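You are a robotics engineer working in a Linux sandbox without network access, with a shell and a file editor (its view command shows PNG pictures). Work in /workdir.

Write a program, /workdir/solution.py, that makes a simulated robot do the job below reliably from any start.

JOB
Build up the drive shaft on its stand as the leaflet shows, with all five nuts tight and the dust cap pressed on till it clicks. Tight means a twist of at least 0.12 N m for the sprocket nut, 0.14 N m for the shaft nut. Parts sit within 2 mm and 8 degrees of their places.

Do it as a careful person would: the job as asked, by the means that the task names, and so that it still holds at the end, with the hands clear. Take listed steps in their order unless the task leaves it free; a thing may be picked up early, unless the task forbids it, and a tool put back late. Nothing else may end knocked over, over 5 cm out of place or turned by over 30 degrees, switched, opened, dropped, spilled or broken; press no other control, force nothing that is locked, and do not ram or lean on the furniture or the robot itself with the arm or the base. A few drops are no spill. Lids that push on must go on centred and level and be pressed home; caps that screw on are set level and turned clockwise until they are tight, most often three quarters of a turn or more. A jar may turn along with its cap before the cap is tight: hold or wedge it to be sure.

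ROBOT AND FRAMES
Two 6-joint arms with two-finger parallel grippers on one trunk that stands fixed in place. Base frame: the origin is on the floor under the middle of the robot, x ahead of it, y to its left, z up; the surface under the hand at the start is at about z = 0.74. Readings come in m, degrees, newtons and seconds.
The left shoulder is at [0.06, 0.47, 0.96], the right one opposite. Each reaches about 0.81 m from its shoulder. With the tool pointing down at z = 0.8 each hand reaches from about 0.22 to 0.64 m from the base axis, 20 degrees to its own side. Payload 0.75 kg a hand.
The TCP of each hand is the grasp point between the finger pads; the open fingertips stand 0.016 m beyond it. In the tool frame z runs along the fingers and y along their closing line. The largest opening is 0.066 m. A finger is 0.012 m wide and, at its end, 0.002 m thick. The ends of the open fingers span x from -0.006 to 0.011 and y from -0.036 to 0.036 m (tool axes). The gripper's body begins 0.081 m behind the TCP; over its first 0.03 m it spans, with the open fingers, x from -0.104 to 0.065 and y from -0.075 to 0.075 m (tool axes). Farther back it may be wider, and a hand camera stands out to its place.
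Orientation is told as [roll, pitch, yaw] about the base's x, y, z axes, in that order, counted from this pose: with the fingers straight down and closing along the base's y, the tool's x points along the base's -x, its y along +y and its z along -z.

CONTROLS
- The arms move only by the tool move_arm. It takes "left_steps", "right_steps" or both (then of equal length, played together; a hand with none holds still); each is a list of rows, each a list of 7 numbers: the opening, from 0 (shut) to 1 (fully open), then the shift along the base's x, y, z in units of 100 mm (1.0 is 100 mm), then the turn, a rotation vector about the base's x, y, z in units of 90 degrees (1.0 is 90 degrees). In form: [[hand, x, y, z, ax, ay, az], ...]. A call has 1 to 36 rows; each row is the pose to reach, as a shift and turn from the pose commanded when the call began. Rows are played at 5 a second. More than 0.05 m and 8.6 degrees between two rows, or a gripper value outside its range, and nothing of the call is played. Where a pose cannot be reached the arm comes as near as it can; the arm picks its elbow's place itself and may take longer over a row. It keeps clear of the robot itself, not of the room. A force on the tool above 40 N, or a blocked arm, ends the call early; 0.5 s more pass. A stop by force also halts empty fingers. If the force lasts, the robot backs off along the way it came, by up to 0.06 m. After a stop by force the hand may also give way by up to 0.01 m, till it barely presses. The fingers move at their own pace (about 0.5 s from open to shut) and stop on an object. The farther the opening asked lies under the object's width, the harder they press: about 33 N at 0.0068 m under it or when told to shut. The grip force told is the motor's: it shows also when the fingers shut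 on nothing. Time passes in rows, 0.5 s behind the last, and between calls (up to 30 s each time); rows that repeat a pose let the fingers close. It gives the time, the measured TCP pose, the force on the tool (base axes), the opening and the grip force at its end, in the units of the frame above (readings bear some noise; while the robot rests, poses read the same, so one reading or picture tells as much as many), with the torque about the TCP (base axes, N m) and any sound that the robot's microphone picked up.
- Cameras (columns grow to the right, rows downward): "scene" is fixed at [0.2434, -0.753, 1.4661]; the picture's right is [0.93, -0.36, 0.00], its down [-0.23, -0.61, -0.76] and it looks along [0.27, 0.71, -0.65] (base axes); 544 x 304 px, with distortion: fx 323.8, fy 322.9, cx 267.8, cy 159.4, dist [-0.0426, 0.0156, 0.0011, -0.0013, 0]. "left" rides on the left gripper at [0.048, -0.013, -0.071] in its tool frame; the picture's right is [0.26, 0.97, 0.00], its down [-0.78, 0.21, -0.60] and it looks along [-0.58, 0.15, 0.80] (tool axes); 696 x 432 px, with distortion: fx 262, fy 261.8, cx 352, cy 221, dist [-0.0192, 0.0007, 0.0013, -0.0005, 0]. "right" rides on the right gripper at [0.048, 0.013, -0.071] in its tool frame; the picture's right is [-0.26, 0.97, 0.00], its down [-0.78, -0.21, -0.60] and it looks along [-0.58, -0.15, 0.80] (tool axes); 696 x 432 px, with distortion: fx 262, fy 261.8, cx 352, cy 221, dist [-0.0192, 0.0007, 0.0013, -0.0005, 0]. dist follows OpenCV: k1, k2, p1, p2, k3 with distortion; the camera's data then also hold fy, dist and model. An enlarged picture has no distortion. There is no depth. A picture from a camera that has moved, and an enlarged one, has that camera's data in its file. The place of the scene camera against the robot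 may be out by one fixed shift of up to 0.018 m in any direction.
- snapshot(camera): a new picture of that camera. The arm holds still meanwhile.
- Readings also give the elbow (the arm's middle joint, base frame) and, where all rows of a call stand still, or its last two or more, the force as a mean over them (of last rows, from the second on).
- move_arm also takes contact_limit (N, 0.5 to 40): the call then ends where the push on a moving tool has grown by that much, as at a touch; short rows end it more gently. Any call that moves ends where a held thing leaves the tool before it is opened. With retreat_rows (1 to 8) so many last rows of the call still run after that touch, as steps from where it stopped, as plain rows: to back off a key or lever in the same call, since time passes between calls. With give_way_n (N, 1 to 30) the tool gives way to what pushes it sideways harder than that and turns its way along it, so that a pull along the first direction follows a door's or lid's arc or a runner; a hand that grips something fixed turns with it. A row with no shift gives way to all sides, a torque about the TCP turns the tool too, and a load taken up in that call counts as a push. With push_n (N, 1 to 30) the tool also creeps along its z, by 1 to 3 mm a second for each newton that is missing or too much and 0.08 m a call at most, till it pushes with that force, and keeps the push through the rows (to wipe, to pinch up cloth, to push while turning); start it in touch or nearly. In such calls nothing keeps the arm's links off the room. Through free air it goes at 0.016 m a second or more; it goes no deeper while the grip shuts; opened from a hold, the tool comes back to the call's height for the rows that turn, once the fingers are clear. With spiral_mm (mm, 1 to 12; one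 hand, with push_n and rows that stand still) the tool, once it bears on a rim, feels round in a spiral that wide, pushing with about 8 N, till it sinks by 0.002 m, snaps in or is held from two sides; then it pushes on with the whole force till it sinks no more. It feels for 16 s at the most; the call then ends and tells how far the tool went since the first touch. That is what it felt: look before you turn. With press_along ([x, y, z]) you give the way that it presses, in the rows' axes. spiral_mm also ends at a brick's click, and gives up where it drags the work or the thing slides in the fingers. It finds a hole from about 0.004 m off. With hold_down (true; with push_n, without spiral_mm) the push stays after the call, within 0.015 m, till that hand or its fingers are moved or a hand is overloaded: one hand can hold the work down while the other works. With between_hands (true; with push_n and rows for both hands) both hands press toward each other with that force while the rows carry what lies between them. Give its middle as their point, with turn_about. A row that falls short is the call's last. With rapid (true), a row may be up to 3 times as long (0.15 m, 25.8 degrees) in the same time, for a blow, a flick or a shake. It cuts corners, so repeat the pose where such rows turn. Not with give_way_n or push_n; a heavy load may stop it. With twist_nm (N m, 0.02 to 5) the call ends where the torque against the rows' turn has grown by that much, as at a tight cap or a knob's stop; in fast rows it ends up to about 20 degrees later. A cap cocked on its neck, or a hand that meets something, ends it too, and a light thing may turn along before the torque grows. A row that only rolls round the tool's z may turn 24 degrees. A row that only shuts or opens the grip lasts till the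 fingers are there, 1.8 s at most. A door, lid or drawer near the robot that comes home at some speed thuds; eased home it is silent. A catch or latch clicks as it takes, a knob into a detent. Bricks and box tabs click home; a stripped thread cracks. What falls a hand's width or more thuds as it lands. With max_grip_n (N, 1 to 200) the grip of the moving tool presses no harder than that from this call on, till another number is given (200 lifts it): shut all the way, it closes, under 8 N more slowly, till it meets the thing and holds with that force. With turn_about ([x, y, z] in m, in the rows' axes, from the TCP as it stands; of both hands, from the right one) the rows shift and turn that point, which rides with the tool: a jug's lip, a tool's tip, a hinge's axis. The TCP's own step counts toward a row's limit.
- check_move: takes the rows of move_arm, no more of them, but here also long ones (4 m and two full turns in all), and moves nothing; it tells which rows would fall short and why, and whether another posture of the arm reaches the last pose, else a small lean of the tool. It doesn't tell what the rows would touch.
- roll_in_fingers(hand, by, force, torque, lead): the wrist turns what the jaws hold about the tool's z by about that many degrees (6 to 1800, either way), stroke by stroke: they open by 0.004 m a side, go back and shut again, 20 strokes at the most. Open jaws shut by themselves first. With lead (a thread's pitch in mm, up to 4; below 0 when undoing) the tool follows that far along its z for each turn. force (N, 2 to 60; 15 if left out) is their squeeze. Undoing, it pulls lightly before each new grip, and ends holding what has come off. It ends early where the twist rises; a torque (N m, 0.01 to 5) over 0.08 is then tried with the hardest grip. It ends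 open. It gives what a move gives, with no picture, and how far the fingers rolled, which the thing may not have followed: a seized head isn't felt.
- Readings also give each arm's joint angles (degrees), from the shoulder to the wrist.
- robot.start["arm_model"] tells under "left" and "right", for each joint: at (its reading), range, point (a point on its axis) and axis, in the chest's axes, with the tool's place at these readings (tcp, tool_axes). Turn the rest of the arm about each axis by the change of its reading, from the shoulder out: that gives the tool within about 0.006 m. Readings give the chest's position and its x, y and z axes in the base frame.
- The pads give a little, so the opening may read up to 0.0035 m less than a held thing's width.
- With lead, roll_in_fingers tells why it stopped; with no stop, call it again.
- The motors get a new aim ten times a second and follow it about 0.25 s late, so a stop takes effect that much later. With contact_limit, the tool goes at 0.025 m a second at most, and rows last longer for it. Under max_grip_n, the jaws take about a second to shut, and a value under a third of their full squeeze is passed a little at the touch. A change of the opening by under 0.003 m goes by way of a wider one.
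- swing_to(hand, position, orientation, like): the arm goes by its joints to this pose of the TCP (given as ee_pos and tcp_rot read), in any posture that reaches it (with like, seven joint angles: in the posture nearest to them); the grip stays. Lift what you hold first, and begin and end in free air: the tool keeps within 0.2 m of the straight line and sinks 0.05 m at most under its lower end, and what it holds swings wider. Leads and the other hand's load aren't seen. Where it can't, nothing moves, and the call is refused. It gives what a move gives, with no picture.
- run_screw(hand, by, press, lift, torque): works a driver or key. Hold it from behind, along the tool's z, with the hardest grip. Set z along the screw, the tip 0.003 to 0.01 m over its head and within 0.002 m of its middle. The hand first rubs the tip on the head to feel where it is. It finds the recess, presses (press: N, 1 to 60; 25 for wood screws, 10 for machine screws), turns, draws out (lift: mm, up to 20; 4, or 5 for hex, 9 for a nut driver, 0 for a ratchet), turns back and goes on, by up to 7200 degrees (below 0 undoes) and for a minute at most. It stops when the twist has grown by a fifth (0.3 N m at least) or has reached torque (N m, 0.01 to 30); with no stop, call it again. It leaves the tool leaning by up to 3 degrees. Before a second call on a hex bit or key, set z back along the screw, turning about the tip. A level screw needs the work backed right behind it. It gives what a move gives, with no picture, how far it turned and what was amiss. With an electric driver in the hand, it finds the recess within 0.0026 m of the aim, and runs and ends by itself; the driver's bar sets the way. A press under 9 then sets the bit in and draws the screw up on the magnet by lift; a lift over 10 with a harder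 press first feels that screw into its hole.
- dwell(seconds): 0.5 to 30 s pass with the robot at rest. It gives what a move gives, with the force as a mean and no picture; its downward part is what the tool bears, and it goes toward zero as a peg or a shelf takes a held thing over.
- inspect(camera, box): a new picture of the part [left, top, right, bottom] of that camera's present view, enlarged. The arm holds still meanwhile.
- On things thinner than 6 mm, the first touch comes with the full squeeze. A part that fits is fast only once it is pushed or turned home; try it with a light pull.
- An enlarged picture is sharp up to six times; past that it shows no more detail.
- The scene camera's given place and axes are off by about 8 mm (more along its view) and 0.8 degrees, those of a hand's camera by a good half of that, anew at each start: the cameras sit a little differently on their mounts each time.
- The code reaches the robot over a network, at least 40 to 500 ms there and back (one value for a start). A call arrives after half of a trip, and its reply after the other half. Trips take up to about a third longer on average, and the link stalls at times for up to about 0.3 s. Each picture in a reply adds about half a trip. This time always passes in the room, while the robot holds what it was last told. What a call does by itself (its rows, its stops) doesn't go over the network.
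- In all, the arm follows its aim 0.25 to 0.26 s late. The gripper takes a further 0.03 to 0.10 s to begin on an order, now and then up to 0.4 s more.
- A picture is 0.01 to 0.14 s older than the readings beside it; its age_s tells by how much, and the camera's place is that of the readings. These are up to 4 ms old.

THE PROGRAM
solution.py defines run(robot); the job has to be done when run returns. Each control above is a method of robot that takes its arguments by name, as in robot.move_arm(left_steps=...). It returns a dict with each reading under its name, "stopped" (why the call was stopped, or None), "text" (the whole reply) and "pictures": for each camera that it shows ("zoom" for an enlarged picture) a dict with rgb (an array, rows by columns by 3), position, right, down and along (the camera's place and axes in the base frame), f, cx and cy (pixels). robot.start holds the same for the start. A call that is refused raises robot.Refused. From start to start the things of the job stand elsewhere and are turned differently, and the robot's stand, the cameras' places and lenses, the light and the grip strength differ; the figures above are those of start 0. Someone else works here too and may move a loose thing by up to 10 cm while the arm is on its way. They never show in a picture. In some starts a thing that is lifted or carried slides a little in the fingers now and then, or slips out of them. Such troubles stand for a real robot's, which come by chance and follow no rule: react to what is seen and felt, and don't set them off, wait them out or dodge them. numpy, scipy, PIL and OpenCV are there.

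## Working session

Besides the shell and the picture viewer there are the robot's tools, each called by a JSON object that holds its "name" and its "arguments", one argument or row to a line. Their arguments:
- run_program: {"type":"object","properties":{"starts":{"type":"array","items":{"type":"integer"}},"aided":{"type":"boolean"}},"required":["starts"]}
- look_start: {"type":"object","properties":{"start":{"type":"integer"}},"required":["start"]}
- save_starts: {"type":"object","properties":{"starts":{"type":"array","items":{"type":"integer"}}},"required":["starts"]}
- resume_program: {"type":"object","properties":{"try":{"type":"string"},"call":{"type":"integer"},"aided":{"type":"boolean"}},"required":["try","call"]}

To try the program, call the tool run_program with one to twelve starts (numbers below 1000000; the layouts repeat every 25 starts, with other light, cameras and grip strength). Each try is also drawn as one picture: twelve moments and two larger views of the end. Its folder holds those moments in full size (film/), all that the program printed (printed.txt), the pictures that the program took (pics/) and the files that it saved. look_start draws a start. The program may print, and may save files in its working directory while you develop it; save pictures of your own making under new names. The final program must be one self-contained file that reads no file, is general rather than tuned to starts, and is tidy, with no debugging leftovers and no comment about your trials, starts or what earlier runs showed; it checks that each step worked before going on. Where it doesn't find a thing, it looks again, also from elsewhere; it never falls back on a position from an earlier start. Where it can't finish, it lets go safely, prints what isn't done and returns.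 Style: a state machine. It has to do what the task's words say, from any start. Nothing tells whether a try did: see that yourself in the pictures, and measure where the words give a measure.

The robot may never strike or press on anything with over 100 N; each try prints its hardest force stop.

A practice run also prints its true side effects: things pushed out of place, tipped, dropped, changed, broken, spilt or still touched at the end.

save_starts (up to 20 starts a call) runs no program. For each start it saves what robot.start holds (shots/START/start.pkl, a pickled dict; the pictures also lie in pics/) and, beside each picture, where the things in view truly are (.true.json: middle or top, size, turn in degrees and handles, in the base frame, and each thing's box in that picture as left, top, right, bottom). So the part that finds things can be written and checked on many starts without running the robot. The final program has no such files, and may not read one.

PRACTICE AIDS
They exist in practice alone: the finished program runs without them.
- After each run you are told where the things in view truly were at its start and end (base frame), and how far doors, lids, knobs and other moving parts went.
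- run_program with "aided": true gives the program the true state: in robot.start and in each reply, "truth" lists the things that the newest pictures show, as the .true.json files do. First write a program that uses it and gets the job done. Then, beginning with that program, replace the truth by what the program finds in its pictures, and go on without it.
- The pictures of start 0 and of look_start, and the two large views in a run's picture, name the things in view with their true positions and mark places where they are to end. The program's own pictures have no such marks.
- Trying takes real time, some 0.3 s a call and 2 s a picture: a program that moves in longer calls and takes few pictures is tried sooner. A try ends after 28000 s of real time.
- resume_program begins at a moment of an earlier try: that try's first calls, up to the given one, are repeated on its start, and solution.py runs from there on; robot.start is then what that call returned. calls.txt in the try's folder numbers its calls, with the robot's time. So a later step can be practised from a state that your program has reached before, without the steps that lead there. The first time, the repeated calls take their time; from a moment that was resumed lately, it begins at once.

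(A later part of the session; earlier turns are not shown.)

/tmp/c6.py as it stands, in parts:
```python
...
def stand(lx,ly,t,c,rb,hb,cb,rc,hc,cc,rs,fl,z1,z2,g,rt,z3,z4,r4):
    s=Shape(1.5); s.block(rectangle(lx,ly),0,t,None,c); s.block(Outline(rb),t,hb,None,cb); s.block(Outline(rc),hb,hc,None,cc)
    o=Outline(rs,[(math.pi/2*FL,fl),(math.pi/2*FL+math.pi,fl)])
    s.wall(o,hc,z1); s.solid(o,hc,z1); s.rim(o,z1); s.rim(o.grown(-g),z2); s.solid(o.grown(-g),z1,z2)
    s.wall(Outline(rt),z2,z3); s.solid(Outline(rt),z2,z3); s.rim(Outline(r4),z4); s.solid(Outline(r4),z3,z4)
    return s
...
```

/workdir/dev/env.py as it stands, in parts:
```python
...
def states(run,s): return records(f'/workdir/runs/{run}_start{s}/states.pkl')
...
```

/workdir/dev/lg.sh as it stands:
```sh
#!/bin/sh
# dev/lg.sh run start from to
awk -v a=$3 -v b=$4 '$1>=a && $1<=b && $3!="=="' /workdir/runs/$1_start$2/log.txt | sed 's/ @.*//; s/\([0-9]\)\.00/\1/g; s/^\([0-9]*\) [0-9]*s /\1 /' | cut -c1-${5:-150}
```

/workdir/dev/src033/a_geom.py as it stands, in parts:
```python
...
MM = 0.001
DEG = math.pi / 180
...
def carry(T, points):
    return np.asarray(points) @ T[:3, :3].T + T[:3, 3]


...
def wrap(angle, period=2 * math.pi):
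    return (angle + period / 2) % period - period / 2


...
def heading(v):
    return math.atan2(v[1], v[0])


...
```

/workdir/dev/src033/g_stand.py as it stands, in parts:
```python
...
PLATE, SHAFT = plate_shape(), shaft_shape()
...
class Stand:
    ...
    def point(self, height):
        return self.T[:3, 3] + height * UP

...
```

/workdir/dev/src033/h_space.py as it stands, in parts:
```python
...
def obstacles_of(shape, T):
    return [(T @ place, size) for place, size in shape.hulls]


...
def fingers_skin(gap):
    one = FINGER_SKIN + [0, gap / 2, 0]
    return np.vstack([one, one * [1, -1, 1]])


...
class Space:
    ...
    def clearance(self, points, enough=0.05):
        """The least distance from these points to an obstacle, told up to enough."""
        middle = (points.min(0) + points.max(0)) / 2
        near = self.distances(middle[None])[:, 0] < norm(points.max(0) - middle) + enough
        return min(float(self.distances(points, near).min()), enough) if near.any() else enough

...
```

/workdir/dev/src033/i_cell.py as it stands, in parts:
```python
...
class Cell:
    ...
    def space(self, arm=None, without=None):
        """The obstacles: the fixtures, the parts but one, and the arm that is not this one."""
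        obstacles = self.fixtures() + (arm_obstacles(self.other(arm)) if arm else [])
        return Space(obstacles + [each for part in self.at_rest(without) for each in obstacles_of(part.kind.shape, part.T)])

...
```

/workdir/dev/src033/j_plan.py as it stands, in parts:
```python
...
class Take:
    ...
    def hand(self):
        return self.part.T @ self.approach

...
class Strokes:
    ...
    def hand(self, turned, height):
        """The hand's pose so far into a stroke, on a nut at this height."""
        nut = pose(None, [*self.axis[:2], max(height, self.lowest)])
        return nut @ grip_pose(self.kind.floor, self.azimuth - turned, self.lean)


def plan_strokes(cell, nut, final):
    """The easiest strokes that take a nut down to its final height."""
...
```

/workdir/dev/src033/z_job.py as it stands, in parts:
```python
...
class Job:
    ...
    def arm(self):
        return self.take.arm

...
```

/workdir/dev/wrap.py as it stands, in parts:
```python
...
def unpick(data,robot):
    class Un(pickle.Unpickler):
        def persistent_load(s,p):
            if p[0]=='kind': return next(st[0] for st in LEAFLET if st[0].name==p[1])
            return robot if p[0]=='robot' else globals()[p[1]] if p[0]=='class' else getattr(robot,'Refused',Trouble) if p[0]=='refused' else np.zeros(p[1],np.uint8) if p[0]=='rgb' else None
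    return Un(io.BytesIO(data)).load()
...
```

View /tmp/m.png

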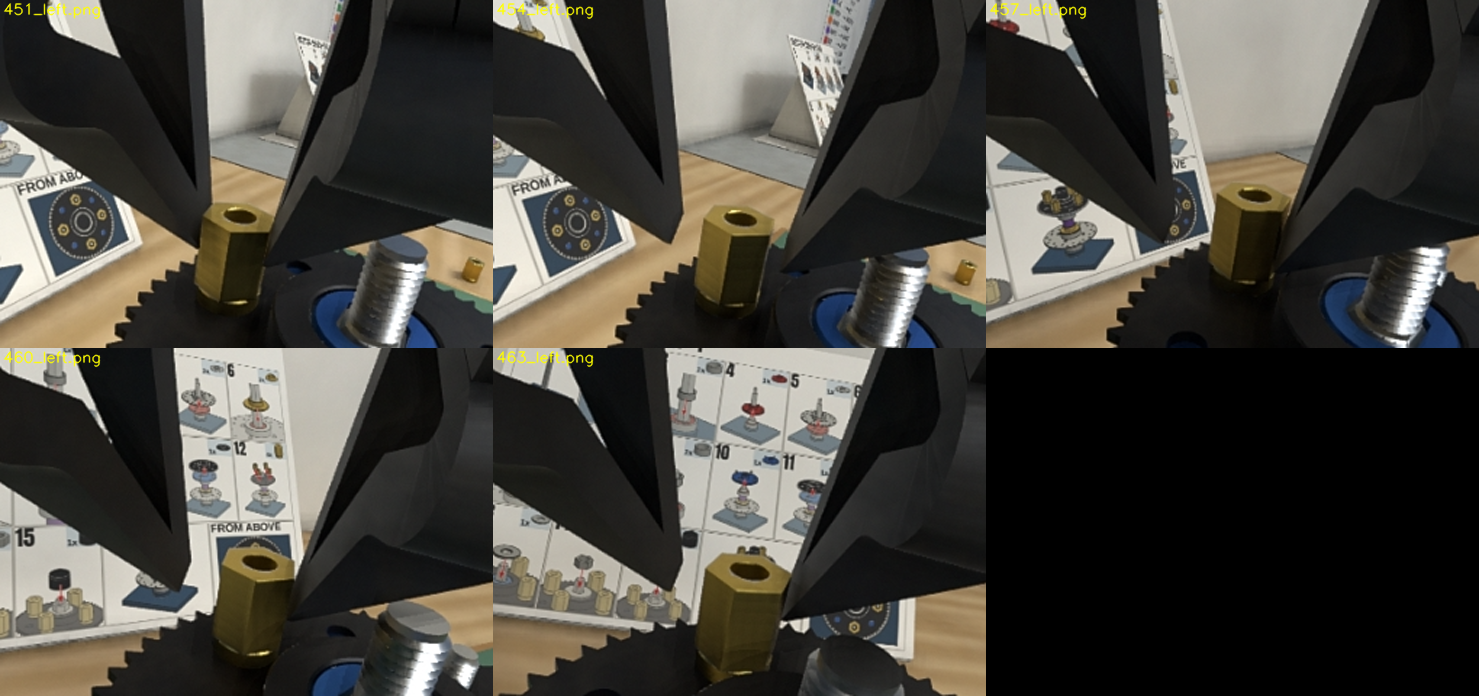

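```bash
cd /workdir; ls -la --time-style=full-iso runs/034_start75 | cut -c30-; sed -n 1,151p src/h_space.py; grep -n "def crowding" -A22 src/j_plan.py; grep -n "def strain_along" -A16 src/j_plan.py;  grep -n "def grip_pose" -A8 src/j_plan.py
```

```text
4096 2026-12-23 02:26:58.369052728 +0000 .
4096 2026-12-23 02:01:36.120988522 +0000 ..
8469 1970-01-01 00:00:00.000000000 +0000 calls.txt
4096 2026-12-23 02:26:58.361052728 +0000 film
2222 1970-01-01 00:00:00.000000000 +0000 film.png
  44 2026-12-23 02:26:02.522916183 +0000 log.txt
4096 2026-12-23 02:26:34.344780004 +0000 pics
1103 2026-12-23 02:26:33.469051678 +0000 printed.txt
7926 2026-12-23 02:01:36.124988522 +0000 solution.py


# ----------------------------------------------------------------------------
# Keeping clear: points on the robot against boxes and drums in the room
# ----------------------------------------------------------------------------

def box(low, high, T=np.eye(4)):
    """An obstacle: its pose, and its radius and half widths."""
    low, high = np.array(low, float), np.array(high, float)
    return T @ pose(None, (low + high) / 2), np.r_[9.0, (high - low) / 2]


def rod(a, b, radius):
    return pose(swing(UP, unit(b - a)), (a + b) / 2), np.array([radius] * 3 + [norm(b - a) / 2 + radius / 2])


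def obstacles_of(shape, T):
    return [(T @ place, size) for place, size in shape.hulls]


def skin(low, high, step):
    """Points over the faces of a box."""
    grid = np.array(list(itertools.product(*(np.linspace(a, b, math.ceil((b - a) / step) + 1)
                                             for a, b in zip(low, high)))))
    return grid[((grid == low) | (grid == high)).any(1)]


def skin_of(shape):
    """Points on a shape's outer rims."""
    points = []
    for place, (radius, _, _, half) in shape.hulls:
        count = max(6, round(radius / (1.5 * MM)))
        points += [place[:3, 3] + [*at, z] for at in around(radius, count) for z in (-half, half)]
    return np.array(points)


RAIL = np.array([[-32, -78, -118], [27, 78, -78]]) * MM
CAMERA = np.array([[25, -32, -108], [66, 32, -82]]) * MM
MOTOR = np.array([[-44, -26, -240], [27, 26, -110]]) * MM
BRACKET = np.array([[-112, -26, -152], [-40, 26, -106]]) * MM


def hand_skin():
    bracket = skin(*BRACKET, 13 * MM)
    bracket = bracket[bracket[:, 2] == BRACKET[1, 2]] - np.outer(
        bracket[bracket[:, 2] == BRACKET[1, 2], 0] - BRACKET[0, 0], [0, 0, 0.33])
    return np.vstack([skin(*RAIL, 20 * MM), skin(*CAMERA, 16 * MM), skin(*MOTOR, 27 * MM),
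                      bracket, bracket - [0, 0, 0.02], bracket[bracket[:, 0] < -0.09] - [0, 0, 0.045]])


def finger_skin():
    points = []
    for back in (0, 3, 6, 10, 15, 21, 28, 36, 45, 55, 66, 78):
        wide = min(back, 66)
        across = np.linspace(-5 - 0.365 * wide, 5 + 0.19 * back, 4 if back < 40 else 5)
        points += [[x, y, -back] for x in across for y in (0.1 * back, 1.6 + 0.44 * back)]
    return np.array(points) * MM


HAND_SKIN, FINGER_SKIN = hand_skin(), finger_skin()


def fingers_skin(gap):
    one = FINGER_SKIN + [0, gap / 2, 0]
    return np.vstack([one, one * [1, -1, 1]])


def forearm_skin(hand, q):
    _, (_, _, elbow, wrist, _, _), _ = chain(hand, q)
    across = swing(UP, unit(wrist - elbow))
    ring = np.array([[*at, 0] for at in around(0.035, 6)]) @ across.T
    return (np.linspace(wrist, elbow, 9)[:, None] + ring).reshape(-1, 3)


def arm_obstacles(arm, q=None):
    q = arm.q if q is None else q
    T, (_, base, elbow, wrist, _, _) = arm.model.hand_at(q), chain(arm.hand, q + arm.model.zeros)[1]
    wide = arm.gap / 2
    return [rod(base, elbow, 0.05), rod(elbow, wrist, 0.04), *(box(*part, T) for part in (RAIL, CAMERA, MOTOR, BRACKET)),
            box([-0.03, -wide - 0.036, -0.08], [0.02, wide + 0.036, -0.035], T),
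            box([-0.018, -wide - 0.017, -0.035], [0.012, wide + 0.017, 0], T)]


class Space:
    def __init__(self, obstacles):
        self.back = np.array([inv(T) for T, _ in obstacles])
        self.size = np.array([size for _, size in obstacles])

    def distances(self, points, which=slice(None)):
        back, size = self.back[which], self.size[which, None]
        local = np.abs(points @ back[:, :3, :3].transpose(0, 2, 1) + back[:, None, :3, 3])
        flat = np.maximum(np.hypot(local[..., 0], local[..., 1]) - size[..., 0],
                          (local[..., :2] - size[..., 1:3]).max(-1))
        tall = local[..., 2] - size[..., 3]
        return np.where((flat > 0) & (tall > 0), np.hypot(flat, tall), np.maximum(flat, tall))

    def clearance(self, points, enough=0.05):
        """The least distance from these points to an obstacle, told up to enough."""
        middle = (points.min(0) + points.max(0)) / 2
        near = self.distances(middle[None])[:, 0] < norm(points.max(0) - middle) + enough
        return min(float(self.distances(points, near).min()), enough) if near.any() else enough

    def room(self, arm, q, gap, load=None, enough=0.05):
        """The clearance of the arm at q: that of the fingers with their load, and that of the rest."""
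        T = arm.model.hand_at(q)
        tips = fingers_skin(gap) if load is None else np.vstack([fingers_skin(gap), load])
        rest = min(self.clearance(carry(T, HAND_SKIN), enough),
                   self.clearance(forearm_skin(arm.hand, q + arm.model.zeros), enough))
        return self.clearance(carry(T, tips), enough), rest


def find_way(space, arm, goal, load=None, margin=0.025):
    """Joint angles to pass through on the way to goal, with the arm clear all along; None if none are found."""
    def room(q):
        return min(space.room(arm, q, arm.gap, load, margin))

    ends = [(arm.model.hand_at(q), room(q)) for q in (arm.q, goal)]

    def clear(a, b):
        size = difference(arm.model.hand_at(b), arm.model.hand_at(a))
        count = math.ceil(max(norm(size[:3]) + 0.2 * norm(size[3:]), 0.4 * np.abs(b - a).max()) / 0.018) + 1
        for share in sorted((np.arange(count) + 1) / count, key=lambda share: abs(share - 0.5)):
            q = a + share * (b - a)
            place = arm.model.hand_at(q)[:3, 3]
            if room(q) < min(margin, *(min(0.7 * had, had - 1e-3) + 0.15 * norm(place - T[:3, 3]) for T, had in ends)):
                return False
        return True

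    def exits(T):
        inward = unit((shoulder(arm.hand) - T[:3, 3]) * [1, 1, 0])
        ways = [UP, unit(UP + inward), -T[:3, 2], unit(0.3 * UP - T[:3, 2] * [1, 1, 0])]
        return [arm.model.easy_joints(shifted(T, length * way)) for length in (0.06, 0.13, 0.21) for way in ways]

    lofty = [np.array([q[0], lift * DEG, 105 * DEG, *q[3:]]) for q in (arm.q, goal) for lift in (-15, 10)]
    stops = [arm.q, goal] + [q for q in exits(ends[0][0]) + exits(ends[1][0]) + lofty if q is not None]
    lengths = np.abs((np.array(stops)[:, None] - stops) * [1.5, 1.5, 1.2, 0.6, 0.6, 0.5]).max(2) + 0.12
    checked = set()
    while True:
        before = dijkstra(lengths, indices=1, return_predecessors=True)[1]
        if before[0] < 0:
            return None
        way = [0]
        while way[-1] != 1:
            way.append(before[way[-1]])
        for a, b in zip(way, way[1:]):
            if (a, b) not in checked and not clear(stops[a], stops[b]):
                lengths[a, b] = lengths[b, a] = np.inf
                break
            checked.add((a, b))
        else:
            return [stops[k] for k in way[1:]]
54:def crowding(space, arm, T, gaps, lenient=False):
55-    """A cost for how near the hand at T comes to things; infinite if it comes too near."""
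56-    slack = 1.5 * MM * lenient
57-    tips = space.clearance(carry(T, np.vstack([fingers_skin(gap) for gap in gaps])), 4 * MM)
58-    q = arm.model.joints_for(T) if tips > 0.7 * MM - slack else None
59-    rest = 0 if q is None else space.room(arm, q, gaps[0], enough=20 * MM)[1]
60-    if rest < 4 * MM - slack:
61-        return math.inf
62-    return 0.6 * (1 - rest / (20 * MM)) + 1.5 * max(0, 1 - rest / (9 * MM)) + 2 * max(0, 1 - tips / (1.25 * MM))
63-
64-
65-def cheapest(options, cost_of, patience):
66-    """The best of the options (bound, item), whose true cost is bound + cost_of(item), as (cost, item)."""
67-    best = (math.inf, None)
68-    for bound, item in sorted(options, key=lambda option: option[0])[:patience]:
69-        if bound >= best[0]:
70-            break
71-        best = min(best, (bound + cost_of(item), item), key=lambda option: option[0])
72-    return best
73-
74-
75-class Take:
76-    """One way to take a part: the hand goes to approach in the part's frame, and then holds it with grip.
--
90:    def crowding(self, space, lenient=False):
91-        cost = 0.0
92-        for by in (0, 8 * MM, 20 * MM, APPROACH):
93-            if cost < math.inf:
94-                cost = max(cost, crowding(space, self.arm, drawn_back(self.hand, by), self.gaps, lenient))
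95-        return cost
96-
97-
98-def takes(cell, part, leans, skews=(0,), lenient=False):
99-    """The ways to take a part that the arms can reach, with these leans against its axis: (cost, take).
100-
101-    With a skew the fingers meet the part askew by that angle, and swing it round as they close.
102-    """
103-    kind, found = part.kind, []
104-    ends = [T for T in (part.T, turned_over(kind, part.T))[:1 + kind.reversible] if T[2, 2] > -0.4] or [part.T]
105-    for end, skew, azimuth in itertools.product(ends, np.array(skews) * DEG, np.arange(0, 360, 5 if lenient else 10) * DEG):
106-        T = turned_about(end, part.centre, skew * (UP if part.lying else end[:3, :3] @ along(azimuth)))
107-        width = (kind.width_at(azimuth) + 10 * MM * math.sin(abs(skew))) / math.cos(skew)
108-        lifts = kind.lifts + (0 if part.lying else kind.width / 2 * math.sin(abs(skew)))
109-        for lean in np.array(leans) * DEG:
110-            hand = T @ grip_pose(kind.floor, azimuth, lean)
111-            for arm in cell.arms.values() if hand[2, 2] < -0.55 and abs(hand[2, 1]) < 0.65 else ():
112-                cost = strain_along(arm, [hand, drawn_back(hand)], lenient)
44:def strain_along(arm, poses, lenient=False):
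45-    """The worst strain over poses that the arm passes in one go; infinite if it cannot."""
46-    joints = []
47-    for T in poses:
48-        joints.append(arm.model.easy_joints(T, lenient))
49-        if joints[-1] is None or np.abs(joints[-1] - joints[max(len(joints) - 2, 0)]).max() > 50 * DEG:
50-            return math.inf
51-    return max(strain(q) for q in joints)
52-
53-
54-def crowding(space, arm, T, gaps, lenient=False):
55-    """A cost for how near the hand at T comes to things; infinite if it comes too near."""
56-    slack = 1.5 * MM * lenient
57-    tips = space.clearance(carry(T, np.vstack([fingers_skin(gap) for gap in gaps])), 4 * MM)
58-    q = arm.model.joints_for(T) if tips > 0.7 * MM - slack else None
59-    rest = 0 if q is None else space.room(arm, q, gaps[0], enough=20 * MM)[1]
60-    if rest < 4 * MM - slack:
18:def grip_pose(floor, azimuth, lean):
19-    """The hand's pose in a part's frame: the pads lie along the part's wall and end just above floor."""
20-    sine = math.sin(lean)
21-    T = hand_pose([0, 0, 0], azimuth, lean) @ pose(None, [-2.2 * MM * sine, 0, 3 * MM * sine ** 8])
22-    return shifted(T, (floor + 1.3 * MM + 5 * MM * abs(sine) - T[2, 3]) * UP)
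23-
24-
25-def drawn_back(T, by=APPROACH):
26-    """The hand raised within the plane between its fingers."""
```

```bash
cd /workdir; sed -n 1,43p src/j_plan.py; sed -n 60,181p src/i_cell.py; grep -n "NUT\b" src/c_parts.py | head; grep -n "def nut_shape\|def sprocket_nut\|def sprocket_shape\|def shaft_shape" -A14 src/c_parts.py
```

```text
# ----------------------------------------------------------------------------
# Choosing how to take a part and how to put it in its place
# ----------------------------------------------------------------------------

SHAFT_TIP, STUD_TOP, STUD_CIRCLE = 175.1 * MM, 153 * MM, 38 * MM
SHOULDER, MOUTHS = 154, {DISC: 74, SPROCKET_NUT: 153, WASHER: 175.1, SHAFT_NUT: 175.1, CAP: 166.5}
THREADS = {SPROCKET_NUT: 1.25 * MM, SHAFT_NUT: 1.75 * MM}
TURNS, FIRST_TURN = 6.0, 40 * DEG
APPROACH, HOVER = 35 * MM, 20 * MM
DETOUR = 2.0
NO_PLAN = (math.inf, None, None, None)
OVER = pose(turn([math.pi, 0, 0]))


@functools.lru_cache(maxsize=20000)
def grip_pose(floor, azimuth, lean):
    """The hand's pose in a part's frame: the pads lie along the part's wall and end just above floor."""
    sine = math.sin(lean)
    T = hand_pose([0, 0, 0], azimuth, lean) @ pose(None, [-2.2 * MM * sine, 0, 3 * MM * sine ** 8])
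    return shifted(T, (floor + 1.3 * MM + 5 * MM * abs(sine) - T[2, 3]) * UP)


def drawn_back(T, by=APPROACH):
    """The hand raised within the plane between its fingers."""
    return shifted(T, by * unit(UP - T[:3, 1] * T[2, 1]))


def withdrawn(T, by=APPROACH):
    return shifted(T, by * unit(UP - 2 * T[:3, 2]))


def turned_over(kind, T):
    return T @ shifted(OVER, kind.height * UP)


def strain(q):
    """How awkward a posture is: a stretched elbow, a straight wrist or joints near their stops."""
    return (max(0, 58 * DEG - q[2]) / (20 * DEG)) ** 2 + (max(0, 35 * DEG - q[4]) / (15 * DEG)) ** 2 \
        + (max(0, q[1] - 63 * DEG) / (5 * DEG)) ** 2 + (q[3] / (135 * DEG)) ** 4 + (q[5] / (155 * DEG)) ** 4



    @property
    def centre(self):
        return carry(self.T, self.kind.height / 2 * UP)

    @property
    def lying(self):
        return bool(abs(self.T[2, 2]) < 0.4)

    def overlaps(self, other):
        radii = sorted([self.kind.radius, other.kind.radius])
        return norm(self.centre - other.centre) < max(0.75 * sum(radii), radii[1])


class Cell:
    def __init__(self, robot):
        self.robot = robot
        self.arms = {hand: Arm(robot, hand) for hand in SIDES}
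        self.stand = Stand(self.arms)
        self.board, self.parts, self.doubted = None, [], []

    def other(self, arm):
        return next(other for other in self.arms.values() if other is not arm)

    def missing(self):
        """The kinds of the parts whose places are not known."""
        kinds = [step[0] for step in LEAFLET]
        for part in self.parts:
            kinds.remove(part.kind)
        return kinds

    def mounted(self, kind):
        return next((part for part in self.parts if part.kind is kind and part.mounted), None)

    def fixtures(self):
        stand, board = self.stand.T, self.board
        leaflet = board @ pose(turn_y(15 * DEG), [LEAFLET_FOOT, 0, TABLE_TOP - MAT_TOP])
        return [box([-1, -2, 0], [2, 2, TABLE_TOP]), box([-1, -1, 0], [0.19, 1, 0.84]), box(*BOARD, board),
                box([0, -0.33, 0], [0.2, 0.28, 0.35], leaflet), box([-1, 0.66, -1], [1, 1, 1], board),
                *(rod(shoulder(hand) - 0.2 * UP, shoulder(hand), 0.09) for hand in SIDES),
                *(obstacles_of(STICK, board @ T)[0] for T in STICKS),
                *obstacles_of(PLATE, stand), *obstacles_of(SHAFT, stand)]

    def at_rest(self, without=None):
        return [part for part in self.parts
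                if part is not without and not any(arm.held is part for arm in self.arms.values())]

    def space(self, arm=None, without=None):
        """The obstacles: the fixtures, the parts but one, and the arm that is not this one."""
        obstacles = self.fixtures() + (arm_obstacles(self.other(arm)) if arm else [])
        return Space(obstacles + [each for part in self.at_rest(without) for each in obstacles_of(part.kind.shape, part.T)])

    def scenery(self, without=None):
        """The stand and the parts at rest as bodies that only hide others."""
        rest = Frame(np.eye(4))
        bodies = [Body(shape, rest, self.stand.T, False, 0.7 * MM) for shape in (PLATE, SHAFT)]
        return bodies + [Body(part.kind.shape, rest, part.T, False, 0.7 * MM) for part in self.at_rest(without)]

    def travel(self, arm, T, gap=None):
        goal = arm.joints_for(T)
        load = carry(arm.hold, arm.held.kind.skin) if arm.held else None
        self.park(self.other(arm))
        way = find_way(self.space(arm), arm, goal, load)
        if way is None:
            raise Trouble(f"no clear way for the {arm.hand} arm")
        if gap is not None:
            arm.opening = min(gap / FULL_OPENING, 1.0)
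        arm.follow(arm.sweep(way))

    def parked(self, arm):
        return norm(arm.T[:3, 3] - own_side(arm, *PARKING)[:3, 3]) < 0.04

    def park(self, arm):
        if not self.parked(arm):
            way = find_way(self.space(arm), arm, arm.joints_for(own_side(arm, *PARKING)))
            if way is None:
                raise Trouble(f"the {arm.hand} arm cannot draw back")
            arm.follow(arm.sweep(way))


PARKING = (0.29, 0.47, 1.05, 0, 0)


def own_side(arm, x, y, z, azimuth, lean):
    """A pose given for the left hand (angles in degrees), mirrored for the right one."""
    side = SIDES[arm.hand]
    return hand_pose([x, y * side, z], azimuth * side * DEG, lean * DEG)


def gauging_pose(arm, stand, azimuth, dip, distance, roll, raised):
    side = SIDES[arm.hand]
    return viewing_pose(arm, stand.point(0.07), azimuth * side * DEG, dip * DEG, distance, roll * side * DEG, raised * DEG)


def ready_arm(arm):
    """Takes an arm to its parking place and measures how its camera sits, against one background or another."""
    for azimuth, lean in ((0, 0), (-40, 0), (-20, 25), (0, 0)):
        arm.follow(arm.sweep([arm.joints_for(own_side(arm, *PARKING[:3], azimuth, lean))]))
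        if arm.measure_mount():
            return
    raise Trouble(f"the {arm.hand} camera does not make out the fingers")


def gauge_arm(cell, arm):
    """Finds the stand with one arm's camera and measures that arm's errors on it."""
    stand = cell.stand
    for outlook in OUTLOOKS:
        arm.follow(arm.sweep([arm.joints_for(own_side(arm, *outlook))]))
        view = arm.look()
        if stand.sight(view, 25 * MM, pose(None, spot_plate(view))):
            break
    else:
        raise Trouble(f"the {arm.hand} camera does not find the stand")
    cell.board, count = stand.T, 0
    for azimuth, *rest in GAUGING + [(azimuth + 7, *rest) for azimuth, *rest in GAUGING]:
        if count < len(GAUGING):
            cell.travel(arm, gauging_pose(arm, stand, azimuth, *rest))
            count += stand.sight(arm.look(stand.point(0.07), 0.125), 20 * MM if count < 2 else 8 * MM)
    cell.board = stand.T
    cell.park(arm)
    if count < len(GAUGING) - 1:
        raise Trouble(f"the {arm.hand} camera sees too little of the stand")
64:def sprocket_shape():
65-    shape = wheel_shape([(4.45, at) for at in around(38, 4) + around(41, 4, 45 * DEG)], 0.0)
66-    shape.solid(Outline(54), 0, 3, Outline(14.3))
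67-    pitch = 2 * math.pi / 56
68-    for gap, side in itertools.product(np.arange(56) * pitch, (-1, 1)):
69-        shape.line(54.1 * along(gap + side * 0.11 * pitch) + 3 * UP,
70-                   57.8 * along(gap + side * 0.44 * pitch) + 3 * UP, 1)
71-    return shape
72-
73-
74:def nut_shape(across_flats, height, bore, collar=0.0):
75-    shape, hole = Shape(1.5), Outline(bore)
76-    shape.block(hexagon(across_flats), collar, height, hole)
77-    if collar:
78-        shape.block(Outline(8.8), 0, collar, hole)
79-    shape.mouth(hole, height)
80-    shape.mouth(hole, 0)
81-    return shape
82-
83-
84-def cap_shape():
85-    shape = Shape(1.5)
86-    shape.block(Outline(14), 0, 18.0)
87-    shape.wall(Outline(13.6), 18.0, 20.7)
88-    shape.rim(Outline(13.6), 20.7)
--
103:def shaft_shape():
104-    shape, bar, thread = Shape(1.5), two_flats(16.7, 13.7), Outline(5.2)
105-    shape.wall(bar, 28, 124)
106-    shape.wall(bar, 124, 151.4)
107-    shape.solid(bar, 26.7, 151.7)
108-    shape.rim(bar, 151.7)
109-    shape.rim(bar.grown(-1.7), 154)
110-    shape.solid(bar.grown(-1.7), 151.7, 154)
111-    shape.wall(thread, 155, 174.4)
112-    shape.solid(thread, 154, 175.1)
113-    shape.rim(Outline(4.7), 175.1)
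114-    return shape
115-
116-
117-def stick_shape():
```

```bash
cd /workdir; sed -n 1,58p src/i_cell.py; sed -n 28,63p src/c_parts.py; cat > dev/t20.py <<'E'
exec(open('/workdir/dev/env.py').read())
def pegs(cell,nut):
    return Space(obstacles_of(SHAFT,cell.stand.T)+[o for p in cell.parts if p.mounted and p is not nut and p.kind.hexagonal for o in obstacles_of(p.kind.shape,p.T)])
for s in range(75,87):
    for r in states('033',s):
        if r[1]!='screw': continue
        j=unpick(r[4],None); cell=j.cell; nut=j.part; final=j.seat.final
        c,st=plan_strokes(cell,nut,final)
        P=pegs(cell,nut); A=cell.space(without=nut)
        cl=[(P.clearance(carry(st.hand(t,final),fingers_skin(nut.kind.width+12*MM)))*1e3,A.clearance(carry(st.hand(t,final),fingers_skin(nut.kind.width+12*MM)))*1e3) for t in np.linspace(0,st.span,7)]
        cl=np.array(cl)
        print(s,r[0],r[2],st.arm.hand[0],'l%.0f s%.0f +%.0f'%(st.lean/DEG,st.span/DEG,(st.lowest-final)*1e3),'cost %.1f'%c,'pegs',cl[:,0].round(0),'all %.1f'%cl[:,1].min(),'az-nut %.0f'%(wrap(st.azimuth-st.span/2-heading(nut.centre-cell.stand.point(0)),2*math.pi)/DEG),flush=True)
E
OMP_NUM_THREADS=1 python3 dev/t20.py
```

```text
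# ----------------------------------------------------------------------------
# What is known of the workplace, and moving about in it
# ----------------------------------------------------------------------------

class Kind:
    """A sort of part. Fingers take it across width, with their ends above floor or by one of the lifts higher (mm).

    period is the turn after which it is the same (None if round), alike the one after which it
    looks much the same; reversible says that either end may be up.
    """

    def __init__(self, name, shape, hue, width, floor, lifts=(0, 2), period=None, alike=None, reversible=False):
        self.name, self.shape, self.hue, self.reversible = name, shape, hue, reversible
        self.width, self.floor, self.lifts = width * MM, floor * MM, np.array(lifts) * MM
        self.period, self.alike = period and period * DEG, period and (alike or period) * DEG
        self.skin = skin_of(shape)
        self.height, self.radius = self.skin[:, 2].max(), np.hypot(*self.skin[:, :2].T).max()
        self.middle = pose(None, self.height / 2 * UP)
        self.hexagonal, self.tall, self.wide = period == 60, self.height > 1.3 * self.radius, self.radius > 30 * MM

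    def width_at(self, azimuth):
        """Its width between fingers that close across this direction."""
        if not self.hexagonal:
            return self.width
        return self.width * math.cos(wrap(azimuth, self.period)) / math.cos(30 * DEG)


BEARING = Kind("ball bearing", bearing_shape(), "red", 40, 0, reversible=True)
SHORT_SPACER = Kind("short spacer", ring_shape(12.5, 12, 8.8, 0.5, 0.8), "grey", 25, 0, reversible=True)
LONG_SPACER = Kind("long spacer", ring_shape(12.5, 22, 8.8, 0.5, 0.8), "purple", 25, 5, (0, 5), reversible=True)
DISC_HUB = Kind("red disc hub", hub_shape(37, 31, 3, 13.5, 1.2), "red", 28, 7.5, period=180, alike=90)
DISC = Kind("brake disc", disc_shape(), "grey", 46, 3, period=90, alike=30)
CLAMP = Kind("clamp plate", clamp_shape(), "gold", 25.2, 2.5)
SPROCKET_HUB = Kind("blue sprocket hub", hub_shape(47, 38, 4, 21, 1), "blue", 28, 7.5, period=180, alike=90)
SPROCKET = Kind("chain sprocket", sprocket_shape(), "grey", 46, 3, period=90, alike=45)
SPROCKET_NUT = Kind("sprocket nut", nut_shape(17, 24.8, 4.32, 5.0), "gold", 17, 10, (0, 3, 6), period=60)
WASHER = Kind("shaft washer", ring_shape(17, 3, 6.4, 0.4, 0), "grey", 34, -4, (0,), reversible=True)
SHAFT_NUT = Kind("shaft nut", nut_shape(19.05, 9.5, 6.33), "grey", 19, 0, period=60, reversible=True)
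CAP = Kind("dust cap", cap_shape(), "grey", 28, 6, (0, 4))

# The leaflet's steps: the part, the height at which it ends (mm) and, for a sprocket nut, the direction of its stud
LEAFLET = [(BEARING, 28), (SHORT_SPACER, 40), (DISC_HUB, 52), (DISC, 59), (CLAMP, 74), (LONG_SPACER, 86),
           (BEARING, 108), (SHORT_SPACER, 120), (SPROCKET_HUB, 132), (SPROCKET, 139),
           *((SPROCKET_NUT, 142, stud) for stud in (0, 180, 90, 270)), (WASHER, 154), (SHAFT_NUT, 157), (CAP, 158.3)]

BOARD = np.array([[-0.21, -0.36, -0.011], [0.13, 0.36, 0.0]])
TABLE_EDGE, LEAFLET_FOOT = -0.248, 0.183
STICK, STICKS = stick_shape(), [pose(None, [-0.16, y, 0]) for y in (-0.181, -0.159)]
OUTLOOKS = [(0.30, 0.10, 1.0, -20, 0), (0.30, 0.16, 1.03, -30, 5), (0.28, 0.04, 1.0, -5, 0)]
GAUGING = [(-65, 30, 0.21, 0, 0), (-80, 15, 0.32, -10, 20), (-50, 45, 0.28, -60, 0),
           (-25, 30, 0.33, 60, 15), (-5, 20, 0.21, -10, 15)]


class Part:
    def __init__(self, kind, T):
        self.kind, self.T, self.mounted = kind, T, False
    shape.mouth(hole, 0)
    return shape


def around(radius, count, first=0.0):
    return [radius * along(first + 2 * math.pi * k / count)[:2] for k in range(count)]


def hub_shape(radius, pin_circle, pin_radius, pin_top, pin_bevel):
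    shape, hole = Shape(2.2), two_flats(17.4, 14.5)
    shape.block(Outline(radius), 0, 7, hole, 0.5, 0.5)
    shape.block(Outline(14), 7, 22, hole, 1.0)
    shape.mouth(hole, 22)
    shape.mouth(hole, 0)
    for at in around(pin_circle, 4):
        shape.block(Outline(pin_radius, at=at), 7, pin_top, None, pin_bevel)
    return shape


def wheel_shape(holes, bevel):
    shape, hole = Shape(2.8), Outline(14.3)
    shape.block(Outline(23), 3, 15, hole, bevel)
    shape.mouth(hole, 15, bevel)
    shape.mouth(hole, 0)
    for radius, at in holes:
        shape.rim(Outline(radius, at=at), 3)
    return shape


def disc_shape():
    vents = around(47.1, 12) + around(54.2, 12, 15 * DEG)
    shape = wheel_shape([(3.45, at) for at in around(31, 4)] + [(2.15, at) for at in vents], 0.55)
    shape.block(Outline(60), 0, 3, Outline(14.3))
    return shape


75 323 10 l l35 s60 +4 cost 3.2 pegs [9. 6. 4. 2. 2. 6. 8.] all 2.1 az-nut -47
76 368 10 l l30 s120 +4 cost 1.5 pegs [ 8. 16. 12.  6.  2.  7. 11.] all 2.3 az-nut -35
76 449 11 l l20 s120 +4 cost 1.1 pegs [23. 28. 25. 20. 13. 10.  9.] all 3.3 az-nut 144
76 501 12 l l20 s120 +4 cost 1.1 pegs [ 4.  7. 10. 11. 17. 23. 28.] all 3.3 az-nut -117
76 562 13 l l30 s120 +4 cost 1.4 pegs [11.  9.  5.  3.  7. 15. 13.] all 2.9 az-nut 48
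76 654 15 l l20 s120 +0 cost 0.1 pegs [5. 7. 5. 5. 5. 6. 7.] all 1.3 az-nut -96
78 351 10 r l35 s60 +4 cost 2.9 pegs [ 6.  2.  2.  3.  5.  8. 12.] all 2.1 az-nut 40
78 431 11 r l30 s120 +4 cost 1.3 pegs [ 6. 10. 12. 17. 22. 27. 27.] all 3.3 az-nut -129
78 509 12 r l30 s60 +4 cost 2.9 pegs [12.  8.  6.  4.  2.  4.  7.] all 2.3 az-nut -45
78 614 13 r l25 s120 +4 cost 1.3 pegs [25. 27. 22. 17. 11. 10.  6.] all 3.3 az-nut 133
78 700 15 r l39 s120 +0 cost 0.9 pegs [4. 8. 3. 3. 1. 6. 5.] all 1.3 az-nut -122
78 743 15 r l39 s120 +0 cost 0.9 pegs [6. 7. 2. 3. 2. 8. 4.] all 1.3 az-nut 36
79 387 10 r l35 s60 +4 cost 2.9 pegs [ 7.  5.  2.  2.  5.  7. 10.] all 2.1 az-nut 44
79 400 10 r l35 s60 +4 cost 2.9 pegs [ 6.  2.  2.  3.  6.  9. 12.] all 2.1 az-nut 39
79 477 11 r l30 s120 +4 cost 1.3 pegs [ 6. 11. 13. 18. 23. 28. 27.] all 3.3 az-nut -132
79 493 11 r l30 s120 +4 cost 1.3 pegs [ 6. 10. 12. 17. 22. 27. 27.] all 3.3 az-nut -129
79 539 11 r l25 s120 +4 cost 1.3 pegs [ 7. 11. 13. 19. 24. 28. 26.] all 3.3 az-nut -135
79 562 11 r l30 s120 +4 cost 1.3 pegs [ 6. 10. 12. 18. 22. 27. 27.] all 3.3 az-nut -130
79 592 11 r l30 s120 +4 cost 1.3 pegs [ 6. 10. 12. 17. 22. 27. 28.] all 3.3 az-nut -128
79 630 12 r l35 s60 +4 cost 2.9 pegs [12.  8.  5.  3.  2.  2.  6.] all 2.1 az-nut -40
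79 711 13 r l30 s120 +4 cost 1.3 pegs [27. 27. 23. 18. 12. 10.  6.] all 3.3 az-nut 131
79 757 13 r l30 s120 +4 cost 1.4 pegs [28. 26. 21. 16. 11.  9.  4.] all 3.3 az-nut 125
79 774 13 r l30 s120 +4 cost 1.3 pegs [27. 27. 22. 18. 12. 10.  6.] all 3.3 az-nut 130
79 789 13 r l30 s120 +4 cost 1.3 pegs [28. 27. 22. 17. 12. 10.  6.] all 3.3 az-nut 128
79 803 13 r l30 s120 +4 cost 1.3 pegs [28. 26. 22. 17. 12. 10.  5.] all 3.3 az-nut 128
79 816 13 r l30 s120 +4 cost 1.3 pegs [28. 26. 22. 17. 11. 10.  5.] all 3.3 az-nut 127
79 830 13 r l30 s120 +4 cost 1.3 pegs [28. 27. 22. 18. 12. 10.  6.] all 3.3 az-nut 129
79 843 13 r l30 s120 +4 cost 1.4 pegs [29. 26. 21. 16. 11.  9.  4.] all 3.3 az-nut 124
79 857 13 r l30 s120 +4 cost 1.4 pegs [29. 25. 21. 16. 11.  9.  4.] all 3.3 az-nut 123
79 929 15 r l39 s120 +0 cost 1.1 pegs [5. 7. 2. 3. 3. 8. 4.] all 1.3 az-nut -146
80 372 10 l l35 s60 +4 cost 3.2 pegs [10.  6.  5.  2.  2.  5.  7.] all 2.0 az-nut -46
80 446 11 l l35 s120 +4 cost 1.7 pegs [27. 29. 24. 19. 15. 11.  7.] all 3.3 az-nut 135
80 515 12 l l35 s120 +4 cost 1.7 pegs [ 6. 11. 13. 19. 23. 28. 27.] all 3.3 az-nut -132
80 622 13 r l42 s120 +4 cost 2.6 pegs [27. 29. 24. 19. 15. 10.  6.] all 3.3 az-nut 132
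80 673 13 r l30 s60 +4 cost 2.8 pegs [24. 22. 20. 17. 14. 12. 11.] all 3.3 az-nut 126
80 734 15 l l35 s60 +0 cost 1.9 pegs [4. 2. 3. 3. 2. 4. 6.] all 1.3 az-nut 164
81 398 10 l l35 s60 +4 cost 3.4 pegs [12.  9.  6.  3.  2.  3.  6.] all 2.1 az-nut -40
81 479 11 l l35 s120 +4 cost 1.7 pegs [26. 29. 24. 20. 15. 11.  7.] all 3.3 az-nut 135
81 546 12 l l35 s120 +4 cost 1.8 pegs [ 5. 10. 13. 18. 22. 27. 27.] all 3.3 az-nut -129
81 619 13 r l39 s120 +4 cost 2.3 pegs [27. 29. 24. 19. 15. 11.  6.] all 3.3 az-nut 134
81 710 15 l l30 s60 +0 cost 1.9 pegs [5. 4. 4. 5. 3. 4. 6.] all 1.3 az-nut -165
82 344 10 l l35 s60 +4 cost 3.3 pegs [12.  8.  5.  3.  2.  3.  6.] all 2.1 az-nut -41
82 424 11 l l35 s120 +4 cost 1.6 pegs [26. 29. 24. 20. 15. 11.  7.] all 3.3 az-nut 136
82 492 12 l l35 s120 +4 cost 1.8 pegs [ 3.  9. 11. 16. 21. 26. 29.] all 3.3 az-nut -123
82 547 13 l l35 s60 +4 cost 3.2 pegs [ 6.  3.  1.  2.  4.  7. 11.] all 1.3 az-nut 43
82 664 15 l l30 s60 +0 cost 1.8 pegs [7. 4. 3. 4. 4. 3. 4.] all 1.3 az-nut 137
83 370 10 l l35 s60 +4 cost 2.9 pegs [15. 11.  7.  5.  2.  2.  4.] all 2.0 az-nut -33
83 460 11 l l25 s120 +4 cost 1.2 pegs [23. 28. 25. 20. 14. 10.  9.] all 3.3 az-nut 144
83 531 12 l l30 s120 +4 cost 1.3 pegs [ 3.  8. 11. 15. 20. 25. 29.] all 2.7 az-nut -120
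83 596 13 l l30 s60 +4 cost 2.8 pegs [9. 6. 3. 2. 4. 6. 9.] all 2.2 az-nut 53
83 695 15 l l35 s120 +0 cost 0.8 pegs [2. 7. 5. 2. 3. 4. 8.] all 1.3 az-nut 159
84 328 10 l l35 s60 +4 cost 3.4 pegs [13.  9.  6.  3.  2.  2.  6.] all 2.1 az-nut -39
84 419 11 l l35 s120 +4 cost 1.7 pegs [26. 28. 24. 19. 14. 11.  6.] all 3.3 az-nut 134
84 487 12 l l35 s120 +4 cost 1.8 pegs [ 6. 11. 13. 18. 23. 28. 27.] all 3.3 az-nut -131
84 542 13 r l42 s120 +4 cost 2.5 pegs [27. 28. 23. 18. 14. 10.  5.] all 3.3 az-nut 131
84 631 15 l l30 s60 +0 cost 1.8 pegs [5. 3. 4. 5. 3. 4. 6.] all 1.3 az-nut 157
85 354 10 l l35 s60 +4 cost 3.4 pegs [12.  9.  5.  3.  2.  2.  6.] all 2.1 az-nut -40
85 440 11 l l35 s120 +4 cost 1.8 pegs [27. 28. 23. 18. 13. 11.  6.] all 3.3 az-nut 130
85 500 12 l l35 s120 +4 cost 1.8 pegs [ 6. 11. 13. 18. 23. 28. 28.] all 3.3 az-nut -130
85 568 13 r l39 s120 +4 cost 2.1 pegs [27. 30. 25. 20. 16. 12.  8.] all 3.3 az-nut 135
85 659 15 l l30 s60 +0 cost 1.9 pegs [6. 4. 3. 5. 4. 3. 5.] all 1.3 az-nut -171
86 352 10 l l35 s60 +4 cost 3.7 pegs [10.  7.  5.  2.  2.  4.  7.] all 2.1 az-nut -44
86 434 11 l l39 s120 +4 cost 1.9 pegs [27. 29. 25. 20. 15. 11.  7.] all 3.3 az-nut 136
86 500 12 l l39 s120 +4 cost 2.0 pegs [ 5. 11. 13. 18. 23. 28. 28.] all 3.3 az-nut -129
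86 565 13 r l30 s60 +4 cost 2.8 pegs [26. 23. 21. 19. 16. 13. 11.] all 3.6 az-nut 135
86 663 15 l l35 s60 +0 cost 1.9 pegs [5. 3. 3. 5. 3. 3. 5.] all 1.3 az-nut 168
```

```bash
cd /workdir; grep -n "def finger_shape" -A22 src/c_parts.py; dev/lg.sh 033 79 925 985 110 | grep -v stack; echo; dev/lg.sh 033 78 700 762 110 | grep -v stack
```

```text
123:def finger_shape(side):
124-    """A wedge that ends at z = 0, its gripping edge on y = 0."""
125-    shape, mirror = Shape(), np.array([1, side, 1])
126-    tip = np.array([[5, -0.12, 0], [-5, -0.12, 0], [5, 1.54, 0], [-5, 1.54, 0]]) * mirror
127-    back = np.array([[12.5, 3.93, -40], [-19.6, 3.93, -40], [12.7, 19.2, -40], [-19.6, 19.2, -40]]) * mirror
128-    shape.line(tip[0], tip[1], 8)
129-    shape.line(tip[0], tip[2], 2)
130-    for k in range(3):
131-        shape.line(tip[k], back[k], 20)
132-    for x in (2.9, -9.6):
133-        shape.line(np.array([-1.3, 1.67, -17.7]) * mirror, np.array([x, 3.93, -40]) * mirror, 8)
134-    faces = ConvexHull(np.vstack([tip, tip + 1.9 * (back - tip)]) * MM).equations
135-    shape.solids.append((Convex(np.unique(faces.round(7), axis=0) * [1, 1, 1, -1]), None))
136-    shape.extent *= 2.5
137-    return shape
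925 turned [2.9 1.9 5.3 2.2 -1.5 0.0] [-3.5 -4.2 1.8] [-0.1 -0.0 0.1]
929 mounted 0.67 [0.4 -0.1 0.0 0.2 -0.8 -8.4] 167.50 err[-1.6 -2.5 0.3] tilt 1/0 yaw+30
929 wrench right 39 120 0 14.11
932 mounted 0.55 [0.3 0.0 -0.0 0.3 0.7 -0.4] 167.47 err[-1.6 -2.4 0.2] tilt 0/0 yaw+29
934 spin 13 1000.44 18.30 19.10 0.26 [3.3 0.2 -2.1] [-2.9 1.3 2.6]
935 spin 36 760.44 18.20 18.40 0.26 [2.3 -0.4 0.1] [-4.0 2.3 2.2]
936 spin 36 520.44 18.30 19.30 0.23 [4.0 1.4 0.5] [-3.1 1.4 1.1]
937 spin 36 280.44 18.30 19 0.26 [3.4 0.7 -0.2] [-3.6 1.5 -0.6]
938 spin 36 40.44 18.30 18.50 0.25 [3.1 -0.3 -0.9] [-4.0 2.0 0.7]
940 mounted 0.57 [0.2 -0.1 0.2 -0.3 -0.2 1.1] 162.50 err[-1.7 -2.5 0.2] tilt 0/0 yaw+30
940 round None 5.98 3.04 3.14 0
941 spin 36 638.11 18.40 19.10 0.25 [2.9 -0.5 -0.4] [-2.3 1.7 0.2]
942 spin 36 398.11 18.40 19.30 0.24 [4.5 0.4 0.9] [-2.2 1.3 0.5]
943 spin 36 158.11 18.40 18.50 0.25 [3.2 0.0 0.7] [-2.7 1.6 0.1]
944 spin 18 38.11 18.40 19 0.27 [3.6 0.0 -0.2] [-2.9 1.5 0.8]
946 mounted 0.51 [0.2 0.3 -0.1 0.1 0.7 1.6] 158.30 err[-1.7 -1.1 0.1] tilt 0/0 yaw+29
946 round None 3.14 0.71 0.74 0
947 grip -1.64 18.70 19.20 -0.14
948 step 13.56 18.60 18 0.06 [9.8 5.6 0.6]
949 step 28.77 18.60 18.10 0.12 [7.1 3.2 -0.2]
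950 step 43.97 18.60 19 0.07 [1.2 -1.2 1.7]
951 step 59.18 18.60 18.50 0.02 [-1.9 -2.5 2.3]
952 step 74.38 18.60 18.60 0 [-11.9 -12.3 4.6]
953 step 89.59 18.60 17.90 0.13 [-5.1 -5.7 1.5]
954 step 104.79 18.70 18.60 0.18 [-1.2 -1.8 -0.4]
955 step 120 18.70 19 0.26 [1.0 -1.0 -0.2]
956 grip 0 18.70 18.80 -0.19
957 step 15 18.60 18.80 0.10 [9.6 6.3 0.7]
958 step 30 18.60 18.30 0.09 [7.4 4.0 -0.5]
959 step 45 18.60 18.20 0.10 [4.0 1.7 0.2]
960 step 60 18.60 18.20 0.01 [0.7 0.3 1.5]
961 step 75 18.60 18.40 0.06 [-9.0 -9.2 2.7]
962 step 90 18.60 18.70 0.22 [-6.0 -6.2 1.4]
963 step 105 18.60 18.60 0.29 [-1.8 -4.2 0.9]
964 step 120 18.60 18.60 0.24 [-3.2 -4.3 0.2]
965 grip 0 18.70 18.50 -0.09
966 step 15 16.70 10.90 0.09 [6.1 0.5 0.7]
967 step 30 14.90 3.80 0.28 [-3.3 -8.6 2.5]
968 step 45 14.80 3.70 0.36 [-5.8 -10.1 4.9]
969 step 60 16.30 6.50 0.54 [-9.3 -9.0 6.2]
971 mounted 0.16 [0.4 -0.4 0.2 0.0 -0.9 -17.9] 157.16 err[8.4 -11.7 -0.1] tilt 1/0 yaw+13
971 TROUBLE Trouble the shaft nut is not seen on its seat
973 mounted 0.25 [0.4 -1.2 7.5 -1.6 1.9 -13.7] 164.46 err[8.7 -12.5 7.2] tilt 3/0 yaw+17
973 TROUBLE Trouble the shaft nut is not seen on its seat
975 mounted 0.18 [-0.5 0.6 7.8 -0.6 1.5 3.5] 175.35 err[7.7 -10.7 18.1] tilt 2/0 yaw-26
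975 TROUBLE Trouble the shaft nut is not seen on its seat
977 stand again 0.47 [-8.5 10.1 0.0] -4.70
979 mounted 0.24 [0.4 -0.2 0.2 2.0 1.0 4.9] 167.73 err[0.1 -1.6 10.5] tilt 3/0 yaw-29
979 TROUBLE Trouble the shaft nut is not seen on its seat
981 stand again 0.49 [0.4 -0.2 0.0] 0.07
983 mounted 0.24 [1.1 0.6 -2.5 -1.1 -2.9 2.6] 164.98 err[0.5 -0.6 7.7] tilt 3/0 yaw+29
983 TROUBLE Trouble the shaft nut is not seen on its seat
983 TROUBLE Lost the shaft nut is not where it was

700 mounted 0.71 [-0.4 0.3 -0.4 -0.3 -0.7 18.7] 167.12 err[-1.5 -0.7 -0.1] tilt 1/0 yaw+29
700 wrench right 39 120 0 12.94
703 mounted 0.59 [-0.3 0.5 -0.1 0.1 0.6 0.5] 167.04 err[-1.3 -0.5 -0.2] tilt 0/0 yaw+29
705 spin 13 1006.33 18.10 26 0.08 [-10.7 -13.6 -3.0] [-0.9 1.5 -0.0]
706 spin 36 766.33 18.10 25.70 0.11 [-8.5 -12.7 0.3] [-0.6 1.4 1.5]
707 spin 36 526.33 18.20 26.50 0.11 [-10.3 -13.3 -0.6] [0.4 1.2 1.3]
708 spin 36 286.33 18.10 26.40 0.10 [-9.1 -12.8 -0.5] [-0.2 1.5 -0.3]
709 spin 36 46.33 18.20 26.40 0.11 [-7.3 -11.3 0.0] [-0.0 1.5 0.5]
711 mounted 0.58 [-0.5 0.4 0.4 0.1 -0.3 0.4] 162.28 err[-1.5 -0.6 0.0] tilt 0/0 yaw-30
711 round None 5.73 2.81 3.02 0
712 spin 36 556.38 18 26 0.14 [-9.2 -12.6 0.2] [-0.3 1.8 -0.1]
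713 spin 36 316.38 18 25.80 0.08 [-8.7 -13.1 0.0] [-1.6 2.1 -0.1]
714 spin 36 76.38 18 26.10 0.09 [-10.4 -13.6 -0.1] [-0.5 1.7 -0.1]
716 mounted 0.54 [-0.6 0.5 0.0 -0.0 -0.2 0.1] 158.82 err[-1.6 -0.5 0.6] tilt 1/0 yaw+30
716 round None 3.02 0.81 1.04 0
717 grip -0.06 18.10 26.50 -0.08
718 step 14.95 18.10 26 0.13 [6.5 2.0 0.5]
719 step 29.96 18.10 26.20 0.11 [5.0 1.9 1.1]
720 step 44.97 18.10 26 0.08 [2.4 -0.7 1.9]
721 step 59.97 18.10 26.10 -0.01 [2.3 3.4 2.6]
722 step 74.98 18.10 26.20 0.05 [-7.6 -9.1 2.6]
723 step 89.99 18.10 25.30 0.07 [-8.8 -10.0 0.2]
724 step 104.99 18.10 26 0.05 [-8.4 -10.7 0.8]
725 step 120 18.10 25.90 0.02 [-10.9 -13.8 0.4]
726 grip 0 18.10 25.90 -0.06
727 step 15 18.10 25.60 0.08 [7.1 4.4 0.8]
728 step 30 18.10 26.20 0.10 [6.3 2.8 -0.4]
729 step 45 18.10 25.50 0.06 [4.9 3.6 0.1]
730 step 60 18.10 26.30 0.03 [5.4 5.0 0.4]
731 step 75 18.10 26.10 0.05 [-7.2 -8.1 1.5]
732 step 90 18.10 25.90 0.07 [-7.5 -9.3 1.6]
733 step 105 18.10 25.50 0.11 [-6.3 -9.4 -0.6]
734 step 120 18.10 25.40 0.08 [-9.1 -12.2 -0.3]
735 grip 0 18.10 25.70 0.06
736 step 15 18.10 25.90 0.14 [7.5 3.3 0.3]
737 step 30 18.10 26 0.09 [6.2 3.4 -0.5]
738 step 45 18.10 26.10 0.13 [4.5 2.1 1.1]
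739 step 60 18.20 26.60 0.25 [5.3 5.3 0.8]
740 step 75 19.30 25.70 0.42 [-6.9 -9.3 2.4]
741 TROUBLE Stopped the right arm was stopped: right hand out of reach, approached as far as the arm can
743 mounted 0.64 [-0.8 0.7 -0.0 -0.2 1.2 12.4] 157.28 err[-1.8 -1.3 0.0] tilt 1/0 yaw+30
743 wrench right 39 120 0 12.94
746 mounted 0.58 [-0.7 0.8 -0.1 0.0 -0.0 0.2] 157.18 err[-1.6 -1.2 -0.1] tilt 0/0 yaw-30
750 grip 2.41 17.80 25.50 -0.10
751 step 17.11 19.70 26.20 0.37 [8.2 4.6 0.5]
753 mounted 0.55 [-0.8 0.5 0.2 -0.5 -0.2 14.6] 157.35 err[-1.8 -1.5 0.1] tilt 1/0 yaw-30
753 round wedged 0.10 0.06 0.20 0
754 grip 2.55 18.10 25.90 -0.08
755 step 17.23 19.90 25.60 0.38 [9.0 6.6 1.1]
757 mounted 0.54 [-0.8 0.6 0.0 0.1 0.2 14.1] 157.30 err[-1.8 -1.3 0.1] tilt 1/0 yaw+29
757 round wedged 0.20 0.02 0.17 0.01
758 plan dust cap 0.06 right 30 [403.7 20.3 762.0] None
760 seen 0.66 [-1.9 1.4 0.0 0.0 0.0 -0.0] no-truth
761 over [0.5 0.9 0.3 0.1 0.3 0.0]
762 down [-0.2 -0.2 1.4 0.1 0.2 0.0] [2.0 2.7 2.0]
```

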